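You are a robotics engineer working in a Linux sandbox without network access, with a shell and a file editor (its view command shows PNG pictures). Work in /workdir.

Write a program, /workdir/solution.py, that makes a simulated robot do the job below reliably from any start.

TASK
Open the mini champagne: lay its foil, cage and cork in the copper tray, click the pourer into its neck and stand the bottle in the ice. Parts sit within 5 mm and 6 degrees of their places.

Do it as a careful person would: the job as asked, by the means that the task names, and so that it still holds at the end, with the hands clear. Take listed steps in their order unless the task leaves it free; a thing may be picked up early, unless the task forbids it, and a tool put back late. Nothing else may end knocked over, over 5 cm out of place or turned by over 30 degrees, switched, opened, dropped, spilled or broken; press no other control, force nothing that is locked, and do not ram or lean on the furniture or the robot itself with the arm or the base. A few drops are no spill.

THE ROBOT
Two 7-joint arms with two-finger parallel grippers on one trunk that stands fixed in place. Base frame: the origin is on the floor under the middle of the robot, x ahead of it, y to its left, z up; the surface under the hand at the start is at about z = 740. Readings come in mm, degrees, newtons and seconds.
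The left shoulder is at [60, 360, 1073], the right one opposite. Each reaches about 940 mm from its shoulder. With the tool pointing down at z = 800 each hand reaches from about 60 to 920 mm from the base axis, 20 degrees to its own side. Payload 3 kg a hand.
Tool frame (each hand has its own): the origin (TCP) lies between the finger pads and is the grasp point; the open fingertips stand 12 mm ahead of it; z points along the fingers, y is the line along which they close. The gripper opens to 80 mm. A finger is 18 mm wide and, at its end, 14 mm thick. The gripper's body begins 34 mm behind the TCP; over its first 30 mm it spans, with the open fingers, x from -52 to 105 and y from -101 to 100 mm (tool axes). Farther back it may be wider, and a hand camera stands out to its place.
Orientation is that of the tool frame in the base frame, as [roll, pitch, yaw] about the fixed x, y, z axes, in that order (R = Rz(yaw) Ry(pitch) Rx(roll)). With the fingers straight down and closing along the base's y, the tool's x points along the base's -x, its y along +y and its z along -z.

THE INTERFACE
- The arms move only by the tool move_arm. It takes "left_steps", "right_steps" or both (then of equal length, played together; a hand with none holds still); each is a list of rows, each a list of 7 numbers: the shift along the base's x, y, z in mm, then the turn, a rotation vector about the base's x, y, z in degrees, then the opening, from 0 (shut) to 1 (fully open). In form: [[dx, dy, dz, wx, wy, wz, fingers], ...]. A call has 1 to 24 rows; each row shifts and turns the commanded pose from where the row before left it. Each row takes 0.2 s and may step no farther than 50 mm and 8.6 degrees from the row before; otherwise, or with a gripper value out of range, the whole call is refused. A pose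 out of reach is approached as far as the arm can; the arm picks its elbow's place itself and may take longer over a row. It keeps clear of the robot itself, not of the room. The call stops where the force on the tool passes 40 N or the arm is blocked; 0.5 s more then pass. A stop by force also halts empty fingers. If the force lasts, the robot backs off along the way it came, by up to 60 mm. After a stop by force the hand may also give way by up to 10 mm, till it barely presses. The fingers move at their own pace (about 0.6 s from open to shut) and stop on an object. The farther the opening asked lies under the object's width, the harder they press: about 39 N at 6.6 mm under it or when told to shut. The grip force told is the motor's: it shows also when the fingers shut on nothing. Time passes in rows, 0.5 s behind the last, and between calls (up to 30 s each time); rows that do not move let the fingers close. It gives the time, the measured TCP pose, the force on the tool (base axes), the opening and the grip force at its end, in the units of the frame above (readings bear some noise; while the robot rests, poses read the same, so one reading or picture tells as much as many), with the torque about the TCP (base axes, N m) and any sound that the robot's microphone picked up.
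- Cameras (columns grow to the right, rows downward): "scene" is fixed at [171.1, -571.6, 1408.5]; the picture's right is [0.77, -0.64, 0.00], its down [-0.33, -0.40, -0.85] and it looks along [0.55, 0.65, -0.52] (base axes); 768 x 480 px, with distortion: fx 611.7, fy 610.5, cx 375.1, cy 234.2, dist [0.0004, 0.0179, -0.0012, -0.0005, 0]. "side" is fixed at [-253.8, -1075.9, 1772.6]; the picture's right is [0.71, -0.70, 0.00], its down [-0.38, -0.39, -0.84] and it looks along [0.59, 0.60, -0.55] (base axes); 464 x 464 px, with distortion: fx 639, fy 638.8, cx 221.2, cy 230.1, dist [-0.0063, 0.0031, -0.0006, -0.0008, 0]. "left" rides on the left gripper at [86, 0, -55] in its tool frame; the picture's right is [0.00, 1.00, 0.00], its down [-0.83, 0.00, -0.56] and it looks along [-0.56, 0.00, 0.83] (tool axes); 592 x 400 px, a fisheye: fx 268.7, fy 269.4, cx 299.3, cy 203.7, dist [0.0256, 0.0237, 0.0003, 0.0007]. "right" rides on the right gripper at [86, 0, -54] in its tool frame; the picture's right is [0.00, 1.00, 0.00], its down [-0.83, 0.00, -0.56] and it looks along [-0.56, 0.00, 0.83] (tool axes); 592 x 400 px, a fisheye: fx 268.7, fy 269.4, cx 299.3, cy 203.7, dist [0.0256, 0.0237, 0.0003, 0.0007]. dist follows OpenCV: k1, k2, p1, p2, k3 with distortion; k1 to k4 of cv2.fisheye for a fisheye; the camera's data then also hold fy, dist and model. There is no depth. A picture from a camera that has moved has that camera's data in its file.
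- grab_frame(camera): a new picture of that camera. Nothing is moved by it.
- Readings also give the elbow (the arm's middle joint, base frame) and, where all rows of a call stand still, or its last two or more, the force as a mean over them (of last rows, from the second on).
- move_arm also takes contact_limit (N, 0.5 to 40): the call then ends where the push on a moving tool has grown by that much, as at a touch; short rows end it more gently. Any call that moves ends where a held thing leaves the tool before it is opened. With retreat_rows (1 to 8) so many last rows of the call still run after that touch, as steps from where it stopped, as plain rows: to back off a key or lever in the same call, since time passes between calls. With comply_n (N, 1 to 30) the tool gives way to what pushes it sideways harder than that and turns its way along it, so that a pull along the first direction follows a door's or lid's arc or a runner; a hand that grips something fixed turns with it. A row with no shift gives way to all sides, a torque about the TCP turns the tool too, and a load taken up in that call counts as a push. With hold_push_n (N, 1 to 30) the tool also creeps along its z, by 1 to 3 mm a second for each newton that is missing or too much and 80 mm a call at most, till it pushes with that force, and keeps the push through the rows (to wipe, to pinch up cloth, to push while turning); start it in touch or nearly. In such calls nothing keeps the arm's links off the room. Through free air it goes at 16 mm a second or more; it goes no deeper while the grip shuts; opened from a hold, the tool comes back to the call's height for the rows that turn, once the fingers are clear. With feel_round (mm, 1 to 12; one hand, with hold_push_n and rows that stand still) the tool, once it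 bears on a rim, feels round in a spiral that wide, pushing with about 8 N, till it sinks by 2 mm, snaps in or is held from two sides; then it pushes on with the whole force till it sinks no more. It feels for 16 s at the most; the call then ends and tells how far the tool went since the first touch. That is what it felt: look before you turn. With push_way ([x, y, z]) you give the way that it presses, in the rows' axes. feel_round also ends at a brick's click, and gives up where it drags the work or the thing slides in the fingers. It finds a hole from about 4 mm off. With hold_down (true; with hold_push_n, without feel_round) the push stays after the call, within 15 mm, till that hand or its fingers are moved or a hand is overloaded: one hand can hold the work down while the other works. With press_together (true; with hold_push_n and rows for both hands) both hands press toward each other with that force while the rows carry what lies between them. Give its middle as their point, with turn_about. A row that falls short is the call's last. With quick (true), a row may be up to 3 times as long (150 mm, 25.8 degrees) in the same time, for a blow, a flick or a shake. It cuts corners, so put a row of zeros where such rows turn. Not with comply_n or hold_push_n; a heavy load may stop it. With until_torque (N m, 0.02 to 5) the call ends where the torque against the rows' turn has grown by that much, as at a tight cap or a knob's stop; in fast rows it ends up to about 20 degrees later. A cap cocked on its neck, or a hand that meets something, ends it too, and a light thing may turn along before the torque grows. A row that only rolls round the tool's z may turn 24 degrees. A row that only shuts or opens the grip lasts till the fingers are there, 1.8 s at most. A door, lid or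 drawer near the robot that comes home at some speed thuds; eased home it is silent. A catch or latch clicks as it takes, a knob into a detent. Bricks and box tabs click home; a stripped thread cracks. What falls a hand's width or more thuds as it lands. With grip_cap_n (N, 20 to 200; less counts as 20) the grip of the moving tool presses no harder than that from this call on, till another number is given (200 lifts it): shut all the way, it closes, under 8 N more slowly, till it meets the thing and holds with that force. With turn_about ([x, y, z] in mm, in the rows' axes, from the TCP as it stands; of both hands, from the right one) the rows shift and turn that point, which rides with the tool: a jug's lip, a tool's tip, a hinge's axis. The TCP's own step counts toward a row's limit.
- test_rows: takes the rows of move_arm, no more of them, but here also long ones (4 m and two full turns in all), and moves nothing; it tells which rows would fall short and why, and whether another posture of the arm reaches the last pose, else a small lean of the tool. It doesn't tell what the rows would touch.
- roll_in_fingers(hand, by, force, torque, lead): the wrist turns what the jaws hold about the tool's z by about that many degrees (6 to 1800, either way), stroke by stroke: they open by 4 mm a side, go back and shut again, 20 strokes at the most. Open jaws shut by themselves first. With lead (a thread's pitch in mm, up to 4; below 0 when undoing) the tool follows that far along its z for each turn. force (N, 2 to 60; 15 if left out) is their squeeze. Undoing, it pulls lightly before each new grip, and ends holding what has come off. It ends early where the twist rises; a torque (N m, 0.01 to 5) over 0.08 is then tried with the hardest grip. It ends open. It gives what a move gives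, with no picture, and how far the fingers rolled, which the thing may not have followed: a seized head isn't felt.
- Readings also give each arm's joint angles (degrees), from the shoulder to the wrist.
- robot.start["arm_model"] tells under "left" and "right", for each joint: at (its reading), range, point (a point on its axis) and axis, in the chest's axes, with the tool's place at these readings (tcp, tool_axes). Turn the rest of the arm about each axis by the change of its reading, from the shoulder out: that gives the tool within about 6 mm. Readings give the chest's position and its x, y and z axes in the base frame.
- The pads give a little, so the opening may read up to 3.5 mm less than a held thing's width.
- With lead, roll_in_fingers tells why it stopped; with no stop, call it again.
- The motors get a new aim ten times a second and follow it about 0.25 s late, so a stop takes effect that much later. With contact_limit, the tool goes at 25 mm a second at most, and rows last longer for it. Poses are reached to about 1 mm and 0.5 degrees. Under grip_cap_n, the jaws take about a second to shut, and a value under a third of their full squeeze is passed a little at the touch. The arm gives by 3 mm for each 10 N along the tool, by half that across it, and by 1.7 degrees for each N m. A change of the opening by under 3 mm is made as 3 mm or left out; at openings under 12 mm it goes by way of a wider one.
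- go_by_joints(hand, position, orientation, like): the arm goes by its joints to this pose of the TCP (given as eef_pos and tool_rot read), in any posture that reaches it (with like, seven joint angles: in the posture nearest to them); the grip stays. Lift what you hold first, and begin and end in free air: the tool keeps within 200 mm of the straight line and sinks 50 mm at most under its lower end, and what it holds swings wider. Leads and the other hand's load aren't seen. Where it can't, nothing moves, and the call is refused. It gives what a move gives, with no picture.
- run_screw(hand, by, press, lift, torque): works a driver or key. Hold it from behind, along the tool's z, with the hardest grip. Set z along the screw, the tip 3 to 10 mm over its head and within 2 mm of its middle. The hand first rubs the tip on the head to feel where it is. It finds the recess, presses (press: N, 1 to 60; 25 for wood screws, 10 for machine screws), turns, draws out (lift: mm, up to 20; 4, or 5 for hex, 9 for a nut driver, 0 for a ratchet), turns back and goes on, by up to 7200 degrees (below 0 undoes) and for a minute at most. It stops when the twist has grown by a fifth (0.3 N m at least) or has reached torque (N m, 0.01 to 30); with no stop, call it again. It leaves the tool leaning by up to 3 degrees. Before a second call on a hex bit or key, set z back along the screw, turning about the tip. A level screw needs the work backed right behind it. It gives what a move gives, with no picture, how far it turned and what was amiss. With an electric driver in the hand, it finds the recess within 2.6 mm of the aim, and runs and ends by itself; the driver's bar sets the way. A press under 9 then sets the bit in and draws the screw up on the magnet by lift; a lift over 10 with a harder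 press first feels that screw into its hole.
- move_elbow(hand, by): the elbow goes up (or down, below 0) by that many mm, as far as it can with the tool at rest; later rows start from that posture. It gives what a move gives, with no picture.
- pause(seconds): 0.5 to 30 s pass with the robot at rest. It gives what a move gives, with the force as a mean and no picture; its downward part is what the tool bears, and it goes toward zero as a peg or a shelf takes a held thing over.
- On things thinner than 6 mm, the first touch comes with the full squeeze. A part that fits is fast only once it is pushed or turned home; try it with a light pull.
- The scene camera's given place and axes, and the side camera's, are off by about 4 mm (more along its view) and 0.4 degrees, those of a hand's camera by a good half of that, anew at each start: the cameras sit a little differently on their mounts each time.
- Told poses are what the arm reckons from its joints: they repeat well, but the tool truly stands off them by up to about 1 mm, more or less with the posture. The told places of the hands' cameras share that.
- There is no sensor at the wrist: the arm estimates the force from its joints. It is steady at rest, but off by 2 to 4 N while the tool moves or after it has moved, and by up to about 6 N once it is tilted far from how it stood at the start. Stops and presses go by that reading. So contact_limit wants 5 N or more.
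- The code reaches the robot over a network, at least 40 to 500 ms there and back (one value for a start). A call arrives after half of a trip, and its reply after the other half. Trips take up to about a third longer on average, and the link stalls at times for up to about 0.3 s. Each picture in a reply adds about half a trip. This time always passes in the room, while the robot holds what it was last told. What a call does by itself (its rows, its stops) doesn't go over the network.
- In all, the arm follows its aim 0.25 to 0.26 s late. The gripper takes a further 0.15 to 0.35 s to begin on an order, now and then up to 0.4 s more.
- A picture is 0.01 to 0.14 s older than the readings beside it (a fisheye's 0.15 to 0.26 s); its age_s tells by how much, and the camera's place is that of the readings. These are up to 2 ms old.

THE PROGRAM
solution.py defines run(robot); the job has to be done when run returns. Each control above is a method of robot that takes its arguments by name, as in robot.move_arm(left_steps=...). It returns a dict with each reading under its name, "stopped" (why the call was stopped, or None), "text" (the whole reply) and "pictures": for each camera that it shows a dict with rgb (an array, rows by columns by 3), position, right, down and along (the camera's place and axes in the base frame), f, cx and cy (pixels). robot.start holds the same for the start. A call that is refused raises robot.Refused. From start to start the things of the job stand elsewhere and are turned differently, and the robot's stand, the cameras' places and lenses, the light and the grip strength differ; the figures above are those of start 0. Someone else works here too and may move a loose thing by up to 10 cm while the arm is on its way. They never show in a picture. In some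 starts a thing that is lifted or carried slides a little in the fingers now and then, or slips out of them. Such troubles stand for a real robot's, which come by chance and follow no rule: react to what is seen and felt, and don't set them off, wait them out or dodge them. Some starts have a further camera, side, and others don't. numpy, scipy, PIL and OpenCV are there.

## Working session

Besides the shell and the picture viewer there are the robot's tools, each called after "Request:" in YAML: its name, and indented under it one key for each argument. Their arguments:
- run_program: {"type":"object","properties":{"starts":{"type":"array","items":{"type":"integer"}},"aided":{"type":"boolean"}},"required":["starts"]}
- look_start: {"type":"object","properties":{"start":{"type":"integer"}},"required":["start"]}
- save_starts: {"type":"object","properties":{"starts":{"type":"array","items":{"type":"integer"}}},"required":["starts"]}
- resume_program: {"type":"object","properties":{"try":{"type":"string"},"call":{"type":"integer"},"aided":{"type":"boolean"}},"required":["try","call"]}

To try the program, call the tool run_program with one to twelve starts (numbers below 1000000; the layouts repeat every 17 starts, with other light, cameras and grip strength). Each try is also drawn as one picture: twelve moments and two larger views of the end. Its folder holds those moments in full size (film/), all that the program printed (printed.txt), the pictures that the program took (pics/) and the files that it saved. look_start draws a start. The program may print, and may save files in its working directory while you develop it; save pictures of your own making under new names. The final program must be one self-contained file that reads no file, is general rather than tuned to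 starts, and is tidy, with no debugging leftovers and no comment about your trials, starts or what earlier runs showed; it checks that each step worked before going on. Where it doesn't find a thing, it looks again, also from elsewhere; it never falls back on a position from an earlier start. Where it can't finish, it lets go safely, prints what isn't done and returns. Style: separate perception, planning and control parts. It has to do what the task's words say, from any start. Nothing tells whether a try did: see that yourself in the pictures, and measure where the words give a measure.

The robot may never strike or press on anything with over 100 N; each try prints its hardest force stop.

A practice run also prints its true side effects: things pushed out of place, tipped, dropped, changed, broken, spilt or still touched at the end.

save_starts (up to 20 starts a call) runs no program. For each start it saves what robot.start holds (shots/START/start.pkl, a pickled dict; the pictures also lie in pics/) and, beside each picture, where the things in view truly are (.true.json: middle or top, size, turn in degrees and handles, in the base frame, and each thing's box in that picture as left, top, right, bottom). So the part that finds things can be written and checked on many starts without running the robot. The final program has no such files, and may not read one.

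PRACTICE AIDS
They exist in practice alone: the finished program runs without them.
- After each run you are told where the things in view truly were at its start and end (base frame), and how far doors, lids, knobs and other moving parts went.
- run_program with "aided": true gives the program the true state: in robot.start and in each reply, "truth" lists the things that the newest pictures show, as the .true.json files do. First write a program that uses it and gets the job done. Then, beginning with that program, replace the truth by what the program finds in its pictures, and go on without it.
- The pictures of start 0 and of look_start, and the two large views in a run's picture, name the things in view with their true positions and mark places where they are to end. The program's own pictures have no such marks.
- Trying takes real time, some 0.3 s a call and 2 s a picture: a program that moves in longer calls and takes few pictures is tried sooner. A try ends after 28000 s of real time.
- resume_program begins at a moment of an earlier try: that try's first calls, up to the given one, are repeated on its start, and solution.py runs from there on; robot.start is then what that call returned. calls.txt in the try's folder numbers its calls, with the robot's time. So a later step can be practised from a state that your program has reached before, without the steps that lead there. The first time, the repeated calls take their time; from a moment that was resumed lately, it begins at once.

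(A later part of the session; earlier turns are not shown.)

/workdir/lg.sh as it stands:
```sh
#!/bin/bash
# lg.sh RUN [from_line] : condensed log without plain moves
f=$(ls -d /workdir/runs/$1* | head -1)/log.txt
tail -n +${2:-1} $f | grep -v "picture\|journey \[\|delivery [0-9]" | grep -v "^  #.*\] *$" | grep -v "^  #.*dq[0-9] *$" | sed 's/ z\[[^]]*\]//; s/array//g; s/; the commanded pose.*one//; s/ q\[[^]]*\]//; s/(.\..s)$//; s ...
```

```bash
cd /workdir && ./lg.sh 085_start218 | grep -n "!!\|raised\|left the tool\|heard\|approach\|find" | cut -c1-170 | head -70
```

```text
1: find tray True [ 800.1 -154.4 740. ] y-81.9 ERR [ 2.1 -0.4 -48. ] yaw 0.1 tilt 0.0/0 
2: find leaflet True [947.1 -36.3 740. ] y-90.4 
3: find stand True [585.9 -41.3 740. ] y-0.0 ERR [ 0.9 -1.3 -37. ] yaw 90.0 tilt 0.0/0 
4: find bottle True [730.1 72. 739.7] y-164.0 ERR [ 0.2 -1.9 -0.3] yaw 3.0 tilt 0.1/0 
6: approach bottle cost 1.8 pick [730.4 73.7 823. ] h116 t-90 l-0 anchor None 
7: !! bottle MOVED by [-1. -1. 36.] now [729. 73. 871.] yaw -167.0 tilt 0
19: approach foil cost 0.8 pick [588.9 122.6 943. ] h-45 t-15 l-0 anchor tray 
20: #51 99s r 2 [588.8 122.7 955.4] h-45 t-15 l-0 F[-0.3 -3.2 -0.3] w34.3/18 heard: pop
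33: approach cage cost 0.7 pick [588.2 122.3 944.1] h25 t-15 l-0 anchor tray 
34: #77 152s r 13 [ 587.6 122.6 1000.1] h24 t-15 l-0 F[-0.8 -1.4 1.9] w28.6/37 heard: pop
45: approach cork cost 3.8 pick [584.2 120.5 944.5] h35 t45 l0 anchor None (16.1s)
46: #104 218s r 12 [584.8 121. 986.3] h35 t45 l0 F[-1.2 -1.3 -1.3] w24.0/36 heard: pop
53: approach cork cost 3.0 pick [ 601.3 -218.7 757.7] h122 t29 l-0 anchor None 
54: !! cork MOVED by [ 0. 1. 41.] now [ 592. -202. 793.] yaw -109.0 tilt 77
55: #128 282s r 13 [ 599.7 -219.1 800.2] h-43 t-59 l-0 F[-0.3 -3.5 3.4] w0.0/25 stopped in row 13 (right hand): the held thing left the tool
56: carry raised Setback('the right arm was stopped: stopped in row 13 (right hand): the held thing left the tool') 
57: find cork False 
58: find cork True [ 561.4 -185. 748.4] y-41.7 ERR [-0.6 -0.3 0.6] yaw -128.7 tilt 76.0/76 
59: find cork True [ 560.6 -184.8 748.4] y-41.6 ERR [-1.4 -0.1 0.6] yaw -128.6 tilt 76.0/76 
61: approach cork cost 3.7 pick [ 559.9 -184.8 757.7] h137 t-44 l-0 anchor None 
62: !! cork MOVED by [ 0. -2. 41.] now [ 574. -198. 793.] yaw 89.0 tilt 77
68: approach cork cost 0.4 pick [ 585.6 -212.4 772. ] h18 t15 l-0 anchor tray 
69: !! cork MOVED by [-1. 0. 41.] now [ 585. -212. 798.] yaw 32.0 tilt 180
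79: approach pourer cost 0.4 pick [585. -39.4 781. ] h30 t8 l0 anchor bottle 
80: !! pourer MOVED by [ 0. 0. 30.] now [585. -40. 807.] yaw -96.0 tilt 1
88: #203 437s r 10 {'hold_push_n': 21} [589.5 123.7 966.5] h60 t9 l-0 F[-3.3 -4.4 20.2] w16.2/36 heard: snap
101: approach bottle cost 1.3 pick [588.8 122.4 905.3] h-106 t-53 l-0 anchor None 
102: !! bottle MOVED by [ 0. 0. 37.] now [589. 123. 872.] yaw -165.0 tilt 0
103: !! pourer MOVED by [ 0. 0. 37.] now [589. 123. 983.] yaw -67.0 tilt 0
112: approach bottle cost 0.7 pick [587.8 122.3 905.4] h-101 t-53 l-0 anchor tray 
113: !! bottle MOVED by [-1. 0. 27.] now [587. 123. 862.] yaw -101.0 tilt 1
114: !! pourer MOVED by [ 0. 0. 27.] now [588. 123. 973.] yaw -2.0 tilt 1
123: approach bottle cost 0.7 pick [586.8 123.5 905.7] h-102 t-53 l-0 anchor tray 
124: !! bottle MOVED by [ 0. 0. 37.] now [587. 125. 872.] yaw -101.0 tilt 0
125: !! pourer MOVED by [ 1. -1. 37.] now [588. 124. 983.] yaw -3.0 tilt 0
126: !! bottle SLID in right by [-4.7 0.1 1.1] now [791. -99. 963.] yaw -81.0 tilt 1
127: !! pourer SLID in right by [-4.7 0.1 1.1] now [ 791. -101. 1074.] yaw 18.0 tilt 1
```

View /workdir/runs/085_start218/film.png

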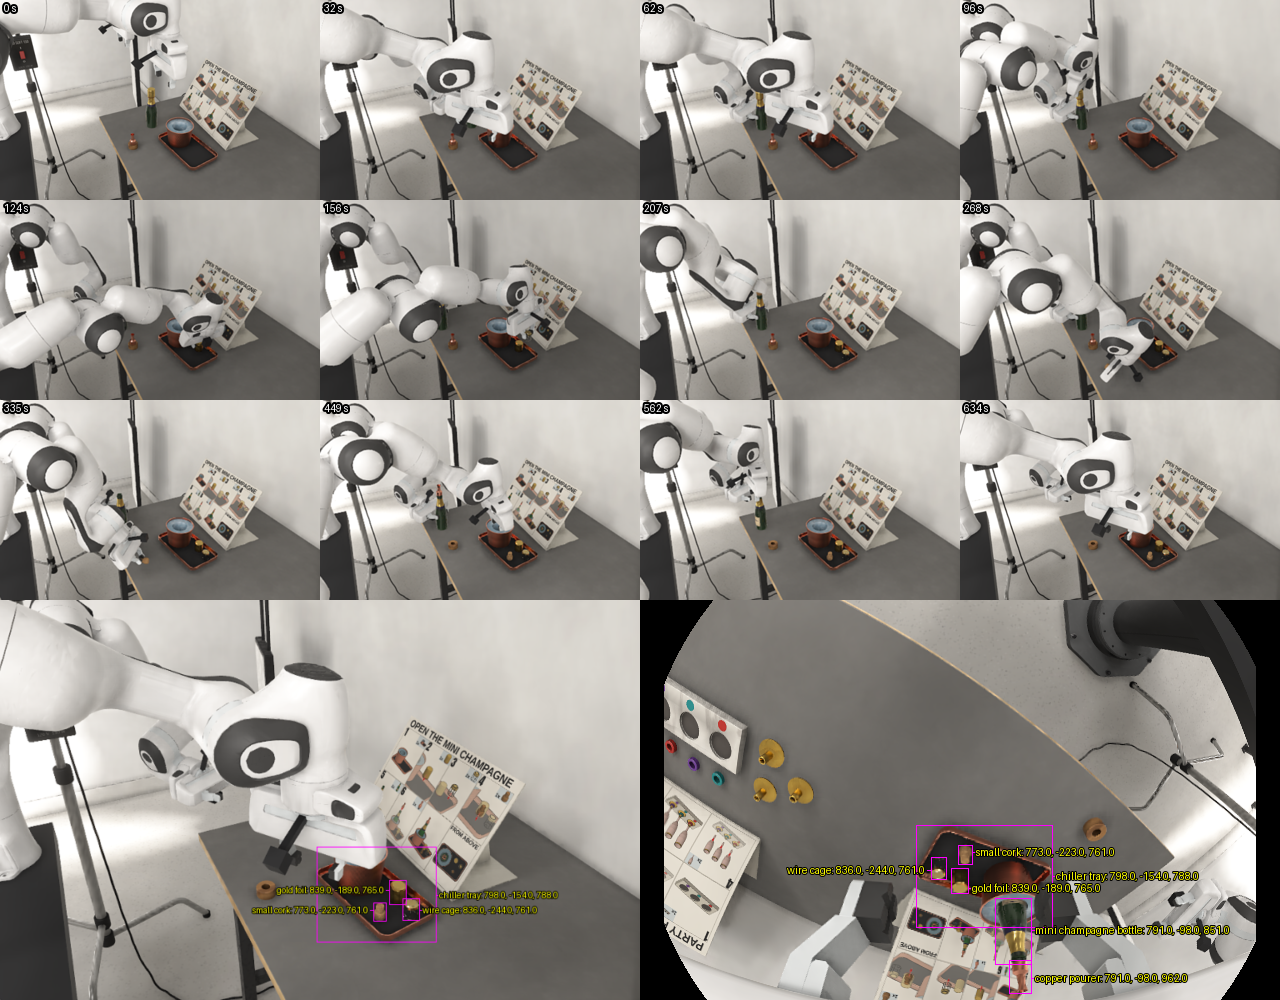

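Request:
run_program:
  starts: [222,223,224,225,226,227,228,229]
  aided: true

```text
start 222: the program ran to its end; ended at 511 s after 273 calls; force stops 0; side effects: none; picture: runs/086_start222/film.png
truly, at the start (base frame, mm): chiller tray middle [824.0, -166.0, 788.0], turned -68.0 degrees; mini champagne bottle middle [768.0, 147.0, 835.0], turned 167.0 degrees; gold foil middle [768.0, 147.0, 932.0], turned 167.0 degrees; copper pourer middle [635.0, -90.0, 777.0], turned -90.0 degrees
truly, at the end (base frame, mm): chiller tray middle [781.0, -233.0, 788.0], turned -57.0 degrees; mini champagne bottle middle [751.0, -186.0, 851.0], turned -57.0 degrees; gold foil middle [831.0, -246.0, 765.0], turned 67.0 degrees; wire cage middle [853.0, -297.0, 761.0], turned -54.0 degrees; small cork middle [788.0, -305.0, 761.0], turned -39.0 degrees; copper pourer middle [751.0, -186.0, 962.0], turned 76.0 degrees
The job is done.
calls 272 pictures 43 cpu 70s time 511s
rss 386
SCORE foil 1.9/z765/t0 cage 2.2/z761/t0 cork 1.8/z761/t180 bottle 0.9/z851/t0 yaws 3 0 pourer z962

start 223: the program ran to its end; ended at 441 s after 223 calls; force stops 0; side effects: none; picture: runs/086_start223/film.png
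truly, at the start (base frame, mm): chiller tray middle [766.0, -83.0, 788.0], turned -51.0 degrees; mini champagne bottle middle [604.0, 144.0, 835.0], turned 37.0 degrees; gold foil middle [604.0, 144.0, 932.0], turned 37.0 degrees; copper pourer middle [585.0, -40.0, 777.0], turned -90.0 degrees
truly, at the end (base frame, mm): chiller tray middle [766.0, -83.0, 788.0], turned -51.0 degrees; mini champagne bottle middle [733.0, -38.0, 851.0], turned -50.0 degrees; gold foil middle [819.0, -90.0, 765.0], turned 1.0 degrees; wire cage middle [845.0, -138.0, 761.0], turned -53.0 degrees; small cork middle [781.0, -154.0, 761.0], turned 110.0 degrees; copper pourer middle [733.0, -38.0, 962.0], turned -175.0 degrees
The job is done.
calls 222 pictures 33 cpu 63s time 441s
rss 370
SCORE foil 2.2/z765/t0 cage 3.1/z761/t0 cork 2.0/z761/t180 bottle 2.8/z851/t0 yaws -2 1 pourer z962

start 224: the program ran to its end; ended at 546 s after 245 calls; force stops 0; side effects: none; picture: runs/086_start224/film.png
truly, at the start (base frame, mm): chiller tray middle [751.0, -59.0, 788.0], turned -176.0 degrees; mini champagne bottle middle [621.0, 134.0, 835.0], turned -165.0 degrees; gold foil middle [621.0, 134.0, 932.0], turned -165.0 degrees; copper pourer middle [585.0, -40.0, 777.0], turned -90.0 degrees
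truly, at the end (base frame, mm): chiller tray middle [751.0, -59.0, 788.0], turned -176.0 degrees; mini champagne bottle middle [806.0, -52.0, 851.0], turned -175.0 degrees; gold foil middle [716.0, -96.0, 765.0], turned 166.0 degrees; wire cage middle [660.0, -91.0, 761.0], turned -177.0 degrees; small cork middle [685.0, -31.0, 761.0], turned -53.0 degrees; copper pourer middle [806.0, -52.0, 962.0], turned -92.0 degrees
The job is done.
calls 244 pictures 38 cpu 75s time 545s
rss 394
SCORE foil 2.6/z765/t0 cage 2.1/z761/t0 cork 2.7/z761/t180 bottle 3.2/z851/t0 yaws -1 1 pourer z962

start 225: the program ran to its end; ended at 615 s after 311 calls; force stops 0; side effects: none; picture: runs/086_start225/film.png
truly, at the start (base frame, mm): chiller tray middle [819.0, -111.0, 788.0], turned -56.0 degrees; mini champagne bottle middle [738.0, 188.0, 835.0], turned 162.0 degrees; gold foil middle [738.0, 188.0, 932.0], turned 162.0 degrees; copper pourer middle [635.0, 10.0, 777.0], turned -90.0 degrees
truly, at the end (base frame, mm): chiller tray middle [779.0, -129.0, 788.0], turned -56.0 degrees; mini champagne bottle middle [748.0, -84.0, 851.0], turned -55.0 degrees; gold foil middle [829.0, -142.0, 765.0], turned 160.0 degrees; wire cage middle [854.0, -194.0, 761.0], turned -55.0 degrees; small cork middle [788.0, -202.0, 761.0], turned -42.0 degrees; copper pourer middle [748.0, -84.0, 962.0], turned 115.0 degrees
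The job is done.
calls 310 pictures 53 cpu 109s time 614s
rss 384
SCORE foil 1.5/z765/t0 cage 1.2/z761/t0 cork 1.7/z761/t180 bottle 0.6/z851/t0 yaws 1 1 pourer z962

start 226: the program ran to its end; ended at 531 s after 276 calls; force stops 0; side effects: none; picture: runs/086_start226/film.png
truly, at the start (base frame, mm): chiller tray middle [584.0, -57.0, 788.0], turned -167.0 degrees; mini champagne bottle middle [317.0, -6.0, 835.0], turned 121.0 degrees; gold foil middle [317.0, -6.0, 932.0], turned 121.0 degrees; copper pourer middle [540.0, -215.0, 777.0], turned 0.0 degrees; bottle leaflet middle [560.0, 235.0, 873.0], turned -11.0 degrees
truly, at the end (base frame, mm): chiller tray middle [584.0, -57.0, 788.0], turned -167.0 degrees; mini champagne bottle middle [636.0, -46.0, 851.0], turned -170.0 degrees; gold foil middle [553.0, -98.0, 765.0], turned 13.0 degrees; wire cage middle [499.0, -100.0, 761.0], turned -166.0 degrees; small cork middle [514.0, -37.0, 761.0], turned -173.0 degrees; copper pourer middle [636.0, -46.0, 962.0], turned 103.0 degrees; bottle leaflet middle [560.0, 235.0, 873.0], turned -11.0 degrees
Trying again, since the left arm has no clear way.
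The job is done.
calls 275 pictures 47 cpu 85s time 531s
rss 443
SCORE foil 2.1/z765/t0 cage 3.3/z761/t0 cork 1.3/z761/t180 bottle 2.1/z851/t0 yaws 1 -3 pourer z962

start 227: the program ran to its end; ended at 447 s after 242 calls; force stops 0; side effects: none; picture: runs/086_start227/film.png
truly, at the start (base frame, mm): chiller tray middle [784.0, -140.0, 788.0], turned -111.0 degrees; mini champagne bottle middle [729.0, 165.0, 835.0], turned -103.0 degrees; gold foil middle [729.0, 165.0, 932.0], turned -103.0 degrees; copper pourer middle [635.0, -90.0, 777.0], turned -90.0 degrees
truly, at the end (base frame, mm): chiller tray middle [784.0, -141.0, 788.0], turned -111.0 degrees; mini champagne bottle middle [802.0, -89.0, 851.0], turned -109.0 degrees; gold foil middle [800.0, -191.0, 765.0], turned -140.0 degrees; wire cage middle [774.0, -238.0, 761.0], turned -110.0 degrees; small cork middle [728.0, -189.0, 761.0], turned 24.0 degrees; copper pourer middle [802.0, -89.0, 962.0], turned -77.0 degrees
The job is done.
calls 241 pictures 35 cpu 65s time 447s
rss 372
SCORE foil 2.3/z765/t0 cage 1.0/z761/t0 cork 0.1/z761/t180 bottle 1.8/z851/t0 yaws 1 2 pourer z962

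start 228: the program ran to its end; ended at 714 s after 307 calls; force stops 0; side effects: none; picture: runs/086_start228/film.png
truly, at the start (base frame, mm): chiller tray middle [873.0, -170.0, 788.0], turned 61.0 degrees; mini champagne bottle middle [709.0, 62.0, 835.0], turned -32.0 degrees; gold foil middle [709.0, 62.0, 932.0], turned -32.0 degrees; copper pourer middle [685.0, -140.0, 777.0], turned -90.0 degrees
truly, at the end (base frame, mm): chiller tray middle [788.0, -209.0, 788.0], turned 84.0 degrees; mini champagne bottle middle [783.0, -265.0, 851.0], turned 86.0 degrees; gold foil middle [757.0, -165.0, 765.0], turned -106.0 degrees; wire cage middle [774.0, -112.0, 761.0], turned 85.0 degrees; small cork middle [830.0, -148.0, 761.0], turned -131.0 degrees; copper pourer middle [783.0, -265.0, 962.0], turned 53.0 degrees
The job is done.
calls 306 pictures 45 cpu 80s time 713s
rss 387
SCORE foil 0.7/z765/t0 cage 0.9/z761/t0 cork 0.4/z761/t180 bottle 1.5/z851/t0 yaws 1 2 pourer z962

start 229: the program ran to its end; ended at 503 s after 265 calls; force stops 0; side effects: none; picture: runs/086_start229/film.png
truly, at the start (base frame, mm): chiller tray middle [777.0, -132.0, 788.0], turned -87.0 degrees; mini champagne bottle middle [620.0, 41.0, 835.0], turned 2.0 degrees; gold foil middle [620.0, 41.0, 932.0], turned 2.0 degrees; copper pourer middle [585.0, -40.0, 777.0], turned -90.0 degrees
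truly, at the end (base frame, mm): chiller tray middle [777.0, -132.0, 788.0], turned -87.0 degrees; mini champagne bottle middle [775.0, -75.0, 851.0], turned -87.0 degrees; gold foil middle [815.0, -169.0, 765.0], turned -19.0 degrees; wire cage middle [807.0, -224.0, 761.0], turned -89.0 degrees; small cork middle [743.0, -201.0, 761.0], turned 127.0 degrees; copper pourer middle [775.0, -75.0, 962.0], turned 179.0 degrees
The job is done.
calls 264 pictures 41 cpu 67s time 503s
rss 417
SCORE foil 1.5/z765/t0 cage 1.6/z761/t0 cork 3.3/z761/t180 bottle 2.3/z851/t0 yaws -2 0 pourer z962
```

```bash
cd /workdir && for s in 222 228; do echo == $s; grep -n "tray" runs/086_start$s/log.txt | cut -c1-150 | head -14; done; echo; ./lg.sh 086_start226 | head -20
```

```text
== 222
8:    find tray True [ 822.9 -164.6  740. ] y-67.9 z[0. 0. 1.] ERR [ -1.1   1.4 -48. ] yaw 0.1 tilt 0.0/0 (0.2s)
68:    approach foil cost 1.5 pick [630.6  79.4 943.3] h40 t-15 l-0 anchor tray (7.6s)
86:    !! tray MOVED by [-30. -55.   0.] now [ 794. -221.  788.] yaw -61.0 tilt 0
88:    !! tray MOVED by [-13. -12.   0.] now [ 781. -233.  788.] yaw -57.0 tilt 0
90:    confirm tray False  (0.0s)
91:    find tray True [ 780.4 -231.9  740. ] y-56.1 z[0. 0. 1.] ERR [ -0.6   1.1 -48. ] yaw 0.9 tilt 0.0/0 (0.1s)
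95:    confirm tray True [ 780.2 -232.   740. ] y-56.2 z[0. 0. 1.] ERR [ -0.8   1.  -48. ] yaw 0.8 tilt 0.0/0 (0.1s)
124:    approach cage cost 0.9 pick [629.6  79.7 944.2] h-9 t-15 l-0 anchor tray (3.5s)
135:    confirm tray True [ 780.4 -231.6  740. ] y-56.0 z[0. 0. 1.] ERR [ -0.6   1.4 -48. ] yaw 1.0 tilt 0.0/0 (0.1s)
141:    confirm tray True [ 780.5 -231.4  740. ] y-56.0 z[0. 0. 1.] ERR [ -0.5   1.6 -48. ] yaw 1.0 tilt 0.0/0 (0.1s)
218:    approach cork cost 0.4 pick [ 658.7 -439.6  772. ] h54 t15 l0 anchor tray (1.3s)
228:    confirm tray True [ 780.7 -231.3  740. ] y-56.3 z[0. 0. 1.] ERR [ -0.3   1.7 -48. ] yaw 0.7 tilt 0.0/0 (0.1s)
273:    confirm tray True [ 780.6 -231.7  740. ] y-56.5 z[0. 0. 1.] ERR [ -0.4   1.3 -48. ] yaw 0.5 tilt 0.0/0 (0.1s)
331:    approach bottle cost 0.7 pick [ 657.3 -439.2  906.1] h-65 t-52 l0 anchor tray (1.9s)
== 228
8:    find tray True [ 873.4 -172.   740. ] y60.1 z[0. 0. 1.] ERR [  0.4  -2.  -48. ] yaw -0.9 tilt 0.0/0 (0.2s)
16:    confirm tray True [ 873.1 -171.6  740. ] y60.3 z[0. 0. 1.] ERR [  0.1  -1.6 -48. ] yaw -0.7 tilt 0.0/0 (0.1s)
17:    approach tray cost 1.8 pick [ 822.6 -179.7  820. ] h30 t0 l0 anchor None (0.3s)
22:    !! tray MOVED by [-37. -10.   0.] now [ 836. -180.  788.] yaw 76.0 tilt 0
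27:    confirm tray True [ 836.5 -181.4  740. ] y76.4 z[0. 0. 1.] ERR [  0.5  -1.4 -48. ] yaw -0.6 tilt 0.0/0 (0.0s)
31:    confirm tray True [ 836.4 -181.3  740. ] y76.4 z[0. 0. 1.] ERR [  0.4  -1.3 -48. ] yaw -0.6 tilt 0.0/0 (0.1s)
32:    approach tray cost 7.4 pick [ 796.2 -197.7  820. ] h36 t0 l0 anchor None (0.3s)
38:    !! tray MOVED by [-3.  0.  0.] now [ 833. -180.  788.] yaw 78.0 tilt 0
43:    confirm tray True [ 833.1 -181.1  740. ] y77.9 z[0. 0. 1.] ERR [  0.1  -1.1 -48. ] yaw -0.1 tilt 0.0/0 (0.0s)
49:    confirm tray True [ 834.5 -180.6  740. ] y77.8 z[0. 0. 1.] ERR [  1.5  -0.6 -48. ] yaw -0.2 tilt 0.0/0 (0.1s)
50:    approach tray cost 4.5 pick [ 805.5 -276.9  820. ] h158 t0 l0 anchor None (0.4s)
55:    !! tray MOVED by [ 2. -4.  0.] now [ 835. -184.  788.] yaw 80.0 tilt 0
60:    confirm tray True [ 837.6 -184.9  740. ] y80.0 z[0. 0. 1.] ERR [  2.6  -0.9 -48. ] yaw 0.0 tilt 0.0/0 (0.0s)
64:    confirm tray True [ 837.8 -185.   740. ] y80.0 z[0. 0. 1.] ERR [  2.8  -1.  -48. ] yaw -0.0 tilt 0.0/0 (0.1s)

 find tray True [581.4 -58.3 740. ] y-167.6 ERR [ -2.6 -1.3 -48. ] yaw -0.6 tilt 0.0/0 
 find leaflet True [540.2 140. 740. ] y-10.9 
 find stand True [ 538.5 -215.2 740. ] y0.0 ERR [ -1.5 -0.2 -37. ] yaw 0.0 tilt 0.0/0 
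 find bottle True [315.7 -7.9 740.2] y123.0 ERR [-0.8 -1.6 0.2] yaw 2.0 tilt 0.3/0 
 journey raised NoWay('the left arm has no clear way') 
 journey raised NoWay('the left arm has no clear way') 
 approach raised Setback(NoWay('the left arm has no clear way')) 
 #16 38s l J [ 239.6 -12.1 1020.5] h-177 t-90 l0 F[-1.5 -1.4 -1.8] w80.1/0 dq49 
 confirm bottle True [316. -6.8 741.1] y123.0 ERR [-0.6 -0.6 1. ] yaw 2.0 tilt 0.3/0 
 approach bottle cost 6.0 pick [315.3 -6.6 824.1] h-177 t-90 l0 anchor None 
 !! bottle MOVED by [ 0. 0. 37.] now [317. -6. 872.] yaw 120.0 tilt 0
 carry [419. 60.2 823. ] h170 t-90 l0 
 #29 62s l 6 {'contact_limit': 5} [418.5 60.8 823.9] h170 t-90 l-0 F[-1.6 -1.8 -4.1] w55.8/35 stopped in row 6 (left hand): touch; the commanded pose now lies on the row'
 lower 0.9 
 #33 67s l 14 {'contact_limit': 5} [418.5 60.8 824. ] h170 t-90 l0 F[-1.1 -0.8 1.1] w55.8/35 stopped in row 3 (left hand): touch; the commanded pose now lies on the row's
 lower 15.0 
 label_is_clear False 
 confirm bottle True [421.2 58.7 739.6] y109.3 ERR [ 1.4 -1.1 -0.4] yaw 2.3 tilt 0.2/0 
 label_is_clear True 
 label_is_clear True 
```

```bash
cd /workdir && sed -n 76,96p runs/086_start222/log.txt | cut -c1-190; echo; grep -n "tray MOVED" runs/086_start228/log.txt; n=$(grep -n "tray MOVED" runs/086_start228/log.txt | sed -n 4p | cut -d: -f1); sed -n "$((n-8)),$((n+12))p" runs/086_start228/log.txt | cut -c1-190
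```

```text
  #59 103s r 2  [631.7  79.6 942.7] h40 t-15 l0 F[ 0.   0.7 -0.4] w54.2/0 q[36 52  2 55 -2 88 -2]  
  #60 104s r 1  [631.7  79.7 942.7] h40 t-15 l0 F[-0.1  0.7 -0.4] w42.3/0 q[36 52  2 55 -2 88 -2]  
  #61 106s r 1  [631.7  79.7 942.7] h40 t-15 l0 F[-0.1  0.7 -0.6] w36.4/0 q[36 52  2 55 -2 88 -2]  
  #62 106s r 1  [631.7  79.7 942.7] h40 t-15 l0 F[-0.1  0.8 -0.5] w36.4/0 q[36 52  2 55 -2 88 -2]  
  #63 108s r 1  [631.7  79.7 942.7] h40 t-15 l0 F[-0.1  0.7 -0.6] w42.3/0 q[36 52  2 55 -2 88 -2]  
  #64 109s r 1  [631.7  79.7 942.7] h40 t-15 l0 F[-0.1  0.8 -0.7] w33.9/2 q[36 52  2 55 -2 88 -2]  
  #65 110s r 1  [631.7  79.7 942.7] h40 t-15 l0 F[-0.3  0.7 -0.4] w42.0/0 q[36 52  2 55 -2 88 -2]  
  #66 112s r 1  [631.7  79.8 942.7] h40 t-15 l0 F[-0.1  0.8 -0.6] w33.6/3 q[36 52  2 55 -2 88 -2]  
  #67 116s r 14  [ 631.5   80.1 1007. ] h40 t-15 l0 F[ 0.  -1.   0.4] w33.6/3 q[37 52  2 46 -2 97 -2]  
    delivery 23 (0.1s)
    !! tray MOVED by [-30. -55.   0.] now [ 794. -221.  788.] yaw -61.0 tilt 0
  #68 121s r 23  [ 863.2 -189.7  879.8] h-78 t-15 l12 F[ 0.3 -0.8 -0.2] w33.6/3 q[ 15  60 -10  56  30  55  72]  
    !! tray MOVED by [-13. -12.   0.] now [ 781. -233.  788.] yaw -57.0 tilt 0
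  #70 picture 11 right
    confirm tray False  (0.0s)
    find tray True [ 780.4 -231.9  740. ] y-56.1 z[0. 0. 1.] ERR [ -0.6   1.1 -48. ] yaw 0.9 tilt 0.0/0 (0.1s)
    delivery 5 (0.1s)
  #71 124s r 5  [ 828.3 -247.8  878.7] h-56 t-15 l6 F[ 0.  -1.2 -1.3] w33.6/3 q[ 9 59 -8 56 24 70 51]  
  #73 picture 12 right
    confirm tray True [ 780.2 -232.   740. ] y-56.2 z[0. 0. 1.] ERR [ -0.8   1.  -48. ] yaw 0.8 tilt 0.0/0 (0.1s)
    carry [ 828.6 -247.8  778.7] h-56 t-15 l6 (0.6s)

22:    !! tray MOVED by [-37. -10.   0.] now [ 836. -180.  788.] yaw 76.0 tilt 0
38:    !! tray MOVED by [-3.  0.  0.] now [ 833. -180.  788.] yaw 78.0 tilt 0
55:    !! tray MOVED by [ 2. -4.  0.] now [ 835. -184.  788.] yaw 80.0 tilt 0
68:    !! tray MOVED by [2. 0. 0.] now [ 837. -184.  788.] yaw 81.0 tilt 0
71:    !! tray MOVED by [-3.  5.  0.] now [ 834. -179.  788.] yaw 84.0 tilt 0
142:    !! tray MOVED by [-37. -24.   0.] now [ 797. -203.  788.] yaw 84.0 tilt 0
144:    !! tray MOVED by [-9. -6.  0.] now [ 788. -209.  788.] yaw 84.0 tilt 0
    confirm tray True [ 837.6 -184.9  740. ] y80.0 z[0. 0. 1.] ERR [  2.6  -0.9 -48. ] yaw 0.0 tilt 0.0/0 (0.0s)
    journey [6] (0.0s)
  #52 121s r 6  [ 836.2 -186.5  926.8] h140 t-15 l0 F[ 1.5  1.5 -1. ] w52.4/0 q[  17   50   -4   66  -11   56 -119]  
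  #54 picture 12 right
    confirm tray True [ 837.8 -185.   740. ] y80.0 z[0. 0. 1.] ERR [  2.8  -1.  -48. ] yaw -0.0 tilt 0.0/0 (0.1s)
    approach tray cost 2.0 pick [ 857.8 -203.9  820. ] h140 t-15 l0 anchor None (0.3s)
  #55 125s r 5  [ 850.3 -197.1  858.5] h140 t-15 l-0 F[0.2 0.4 1.3] w52.4/0 q[  16   59   -4   60  -11   52 -119]  
  #56 128s r 8 {'contact_limit': 7.0} [ 857.5 -204.3  820.2] h140 t-15 l0 F[1.2 0.2 0.7] w52.4/0 q[  15   65   -3   56  -12   51 -119]  
    !! tray MOVED by [2. 0. 0.] now [ 837. -184.  788.] yaw 81.0 tilt 0
  #57 130s r 1 {'grip_cap_n': 200} [ 856.2 -205.3  819.4] h139 t-15 l1 F[-1.2 -0.3 -0.5] w29.9/37 q[  15   65   -4   55  -11   52 -118]  
  #58 131s r 1 {'grip_cap_n': 200} [ 856.2 -205.3  819.4] h139 t-15 l1 F[-1.1 -0.4 -0.4] w29.9/38 q[  15   65   -4   55  -11   52 -118]  
    !! tray MOVED by [-3.  5.  0.] now [ 834. -179.  788.] yaw 84.0 tilt 0
  #59 133s r 3  [ 854.2 -198.9  818.9] h143 t-15 l0 F[-2.5 -1.  -0.3] w30.0/37 q[  15   64   -3   58  -12   49 -122]  
  #60 134s r 1  [ 854.5 -198.   821.5] h144 t-15 l-1 F[1.3 1.  0.1] w52.0/0 q[  14   63   -2   60  -12   48 -123]  
  #61 137s r 10  [ 830.6 -182.3  925.8] h144 t-15 l-1 F[ 1.5 -0.5 -0.4] w52.0/0 q[  17   48   -4   70  -11   52 -123]  
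  #63 picture 13 right
    confirm tray True [ 835.1 -179.   740. ] y84.7 z[0. 0. 1.] ERR [  2.1  -1.  -48. ] yaw -0.3 tilt 0.0/0 (0.0s)
    journey [1, 'J', 1] (0.1s)
  #64 141s r 1  [ 831.3 -182.3  959.6] h144 t-15 l-1 F[0.3 0.9 0. ] w52.0/0 q[  17   46   -3   69  -11   55 -124]  
  #65 144s r J  [ 540.3 -390.2 1080.3] h35 t-0 l-0 F[0.6 0.8 0.3] w52.0/0 q[ -4 -12   0 130   0  61 -38] dq0 
  #66 146s r 1  [ 540.  -389.9 1080.1] h35 t-0 l-0 F[0.7 1.4 0.7] w52.0/0 q[ -4 -12   0 130   0  61 -38]  
```

Request:
run_program:
  starts: [230,231,232,233,234,235,236,237]
  aided: true

```text
start 230: the program ran to its end; ended at 512 s after 273 calls; force stops 0; side effects: none; picture: runs/087_start230/film.png
truly, at the start (base frame, mm): chiller tray middle [798.0, -129.0, 788.0], turned -9.0 degrees; mini champagne bottle middle [761.0, 172.0, 835.0], turned -91.0 degrees; gold foil middle [761.0, 172.0, 932.0], turned -91.0 degrees; copper pourer middle [635.0, 10.0, 777.0], turned -90.0 degrees
truly, at the end (base frame, mm): chiller tray middle [758.0, -143.0, 788.0], turned -30.0 degrees; mini champagne bottle middle [710.0, -113.0, 851.0], turned -29.0 degrees; gold foil middle [810.0, -133.0, 765.0], turned -124.0 degrees; wire cage middle [854.0, -169.0, 761.0], turned -30.0 degrees; small cork middle [797.0, -205.0, 761.0], turned -118.0 degrees; copper pourer middle [710.0, -113.0, 962.0], turned -19.0 degrees
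The job is done.
calls 272 pictures 41 cpu 90s time 512s
rss 394
SCORE foil 0.3/z765/t0 cage 1.2/z761/t0 cork 0.8/z761/t180 bottle 2.5/z851/t0 yaws 0 1 pourer z962

start 231: the program ran to its end; ended at 553 s after 287 calls; force stops 0; side effects: none; picture: runs/087_start231/film.png
truly, at the start (base frame, mm): chiller tray middle [733.0, -139.0, 788.0], turned -72.0 degrees; mini champagne bottle middle [714.0, 91.0, 835.0], turned 119.0 degrees; gold foil middle [714.0, 91.0, 932.0], turned 119.0 degrees; copper pourer middle [585.0, -40.0, 777.0], turned -90.0 degrees
truly, at the end (base frame, mm): chiller tray middle [733.0, -139.0, 788.0], turned -72.0 degrees; mini champagne bottle middle [717.0, -88.0, 851.0], turned -72.0 degrees; gold foil middle [779.0, -167.0, 765.0], turned 76.0 degrees; wire cage middle [785.0, -222.0, 761.0], turned -74.0 degrees; small cork middle [720.0, -212.0, 761.0], turned -177.0 degrees; copper pourer middle [717.0, -88.0, 962.0], turned 78.0 degrees
Trying again, since the bottle slid down in the fingers.
The job is done.
calls 286 pictures 40 cpu 81s time 553s
rss 372
SCORE foil 0.8/z765/t0 cage 1.2/z761/t0 cork 0.4/z761/t180 bottle 1.6/z851/t0 yaws -2 0 pourer z962

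start 232: the program ran to its end; ended at 505 s after 263 calls; force stops 0; side effects: none; picture: runs/087_start232/film.png
truly, at the start (base frame, mm): chiller tray middle [766.0, -71.0, 788.0], turned -95.0 degrees; mini champagne bottle middle [669.0, 194.0, 835.0], turned -52.0 degrees; gold foil middle [669.0, 194.0, 932.0], turned -52.0 degrees; copper pourer middle [585.0, -40.0, 777.0], turned -90.0 degrees
truly, at the end (base frame, mm): chiller tray middle [759.0, -135.0, 788.0], turned -95.0 degrees; mini champagne bottle middle [763.0, -79.0, 851.0], turned -95.0 degrees; gold foil middle [792.0, -177.0, 765.0], turned -131.0 degrees; wire cage middle [778.0, -229.0, 761.0], turned -94.0 degrees; small cork middle [719.0, -197.0, 761.0], turned -140.0 degrees; copper pourer middle [763.0, -79.0, 962.0], turned -125.0 degrees
Trying again, since the bottle slid down in the fingers.
The job is done.
calls 262 pictures 39 cpu 72s time 504s
rss 385
SCORE foil 1.9/z765/t0 cage 3.7/z761/t0 cork 0.6/z761/t180 bottle 1.4/z851/t0 yaws 1 0 pourer z962

start 233: the program ran to its end; ended at 481 s after 263 calls; force stops 0; side effects: none; picture: runs/087_start233/film.png
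truly, at the start (base frame, mm): chiller tray middle [777.0, -208.0, 788.0], turned -3.0 degrees; mini champagne bottle middle [662.0, 100.0, 835.0], turned 125.0 degrees; gold foil middle [662.0, 100.0, 932.0], turned 125.0 degrees; copper pourer middle [635.0, -90.0, 777.0], turned -90.0 degrees
truly, at the end (base frame, mm): chiller tray middle [734.0, -218.0, 788.0], turned -3.0 degrees; mini champagne bottle middle [681.0, -216.0, 851.0], turned 0.0 degrees; gold foil middle [776.0, -187.0, 765.0], turned 149.0 degrees; wire cage middle [830.0, -198.0, 761.0], turned -3.0 degrees; small cork middle [799.0, -256.0, 761.0], turned 22.0 degrees; copper pourer middle [681.0, -216.0, 962.0], turned 160.0 degrees
The job is done.
calls 262 pictures 38 cpu 95s time 481s
rss 386
SCORE foil 1.9/z765/t0 cage 0.2/z761/t0 cork 2.0/z761/t180 bottle 2.1/z851/t0 yaws 0 3 pourer z962

start 234: the program ran to its end; ended at 119 s after 49 calls; force stops 0; side effects: none; picture: runs/087_start234/film.png
truly, at the start (base frame, mm): chiller tray middle [821.0, -152.0, 788.0], turned 88.0 degrees; mini champagne bottle middle [774.0, 129.0, 835.0], turned -166.0 degrees; gold foil middle [774.0, 129.0, 932.0], turned -166.0 degrees; copper pourer middle [685.0, -90.0, 777.0], turned -90.0 degrees
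truly, at the end (base frame, mm): chiller tray middle [803.0, -188.0, 788.0], turned 87.0 degrees; mini champagne bottle middle [774.0, 129.0, 835.0], turned -166.0 degrees; gold foil middle [774.0, 129.0, 932.0], turned -166.0 degrees; copper pourer middle [685.0, -90.0, 777.0], turned -90.0 degrees
Trying again, since the left arm was stopped: stopped (left hand): the arm was blocked; the commanded pose is now the measured one.
Trying again, since the left arm was stopped: stopped (left hand): the arm was blocked (forearm on something outside); the commanded pose is now the measured one.
Trying again, since the left arm was stopped: stopped (left hand): the arm was blocked; the commanded pose is now the measured one.
Trying again, since the left arm was stopped: stopped (left hand): the arm was blocked (forearm on something outside); the commanded pose is now the measured one.
Trying again, since the left arm was stopped: stopped (left hand): the arm was blocked; the commanded pose is now the measured one.
Trying again, since the left arm was stopped: stopped (left hand): the arm was blocked (forearm on something outside); the commanded pose is now the measured one.
Trying again, since the left arm was stopped: stopped in row 2 (left hand): the arm was blocked; the commanded pose is now the measured one.
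Trying again, since the left arm was stopped: stopped (left hand): the arm was blocked (forearm on something outside); the commanded pose is now the measured one.
Trying again, since the left arm was stopped: stopped in row 2 (left hand): the arm was blocked (forearm on something outside); the commanded pose is now the measured one.
Trying again, since the left arm was stopped: stopped (left hand): the arm was blocked (forearm on something outside); the commanded pose is now the measured one.
Stopped, since the bottle does not get to its place. Not done: take hold of the bottle; lay the foil in the tray; lay the cage in the tray; lay the cork in the tray; click the pourer into the neck; put right what has been moved in the tray; stand the bottle in the ice; see that the pourer still holds; see that the parts are in place; move the hands clear.
calls 48 pictures 7 cpu 65s time 118s
rss 301
SCORE foil 275.3/z932/t0 bottle 372.8/z835/t0 yaws 107 pourer z777

start 235: the program ran to its end; ended at 487 s after 255 calls; force stops 0; side effects: none; picture: runs/087_start235/film.png
truly, at the start (base frame, mm): chiller tray middle [798.0, -154.0, 788.0], turned -82.0 degrees; mini champagne bottle middle [730.0, 74.0, 835.0], turned -167.0 degrees; gold foil middle [730.0, 74.0, 932.0], turned -167.0 degrees; copper pourer middle [585.0, -40.0, 777.0], turned -90.0 degrees
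truly, at the end (base frame, mm): chiller tray middle [798.0, -153.0, 788.0], turned -82.0 degrees; mini champagne bottle middle [789.0, -98.0, 851.0], turned -81.0 degrees; gold foil middle [838.0, -188.0, 765.0], turned 144.0 degrees; wire cage middle [835.0, -241.0, 761.0], turned -82.0 degrees; small cork middle [775.0, -222.0, 761.0], turned -53.0 degrees; copper pourer middle [789.0, -98.0, 962.0], turned 0.0 degrees
The job is done.
calls 254 pictures 37 cpu 67s time 487s
rss 372
SCORE foil 0.3/z765/t0 cage 2.8/z761/t0 cork 2.6/z761/t180 bottle 1.4/z851/t0 yaws 0 1 pourer z962

start 236: the program ran to its end; ended at 490 s after 247 calls; force stops 0; side effects: none; picture: runs/087_start236/film.png
truly, at the start (base frame, mm): chiller tray middle [795.0, -60.0, 788.0], turned 107.0 degrees; mini champagne bottle middle [686.0, 188.0, 835.0], turned -129.0 degrees; gold foil middle [686.0, 188.0, 932.0], turned -129.0 degrees; copper pourer middle [585.0, -40.0, 777.0], turned -90.0 degrees
truly, at the end (base frame, mm): chiller tray middle [793.0, -60.0, 788.0], turned 108.0 degrees; mini champagne bottle middle [811.0, -111.0, 851.0], turned 103.0 degrees; gold foil middle [748.0, -31.0, 765.0], turned -39.0 degrees; copper pourer middle [811.0, -111.0, 962.0], turned 153.0 degrees
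Trying again, since the bottle slid down in the fingers.
The job is done.
calls 246 pictures 36 cpu 71s time 490s
rss 374
SCORE foil 1.9/z765/t0 cage 2.6/z761/t0 cork 1.8/z761/t180 bottle 1.6/z851/t0 yaws 1 -5 pourer z962

start 237: the program ran to its end; ended at 531 s after 249 calls; force stops 0; side effects: none; picture: runs/087_start237/film.png
truly, at the start (base frame, mm): chiller tray middle [772.0, -69.0, 788.0], turned 58.0 degrees; mini champagne bottle middle [771.0, 153.0, 835.0], turned 82.0 degrees; gold foil middle [771.0, 153.0, 932.0], turned 82.0 degrees; copper pourer middle [585.0, -40.0, 777.0], turned -90.0 degrees
truly, at the end (base frame, mm): chiller tray middle [729.0, -84.0, 788.0], turned 58.0 degrees; mini champagne bottle middle [701.0, -132.0, 851.0], turned 55.0 degrees; gold foil middle [721.0, -34.0, 765.0], turned -2.0 degrees; wire cage middle [758.0, 11.0, 761.0], turned 57.0 degrees; small cork middle [793.0, -45.0, 761.0], turned -139.0 degrees; copper pourer middle [701.0, -132.0, 962.0], turned -14.0 degrees
Trying again, since the foil met something on its way down.
The job is done.
calls 248 pictures 37 cpu 95s time 531s
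rss 384
SCORE foil 2.5/z765/t0 cage 1.2/z761/t0 cork 2.4/z761/t180 bottle 1.8/z851/t0 yaws -1 -3 pourer z962
```

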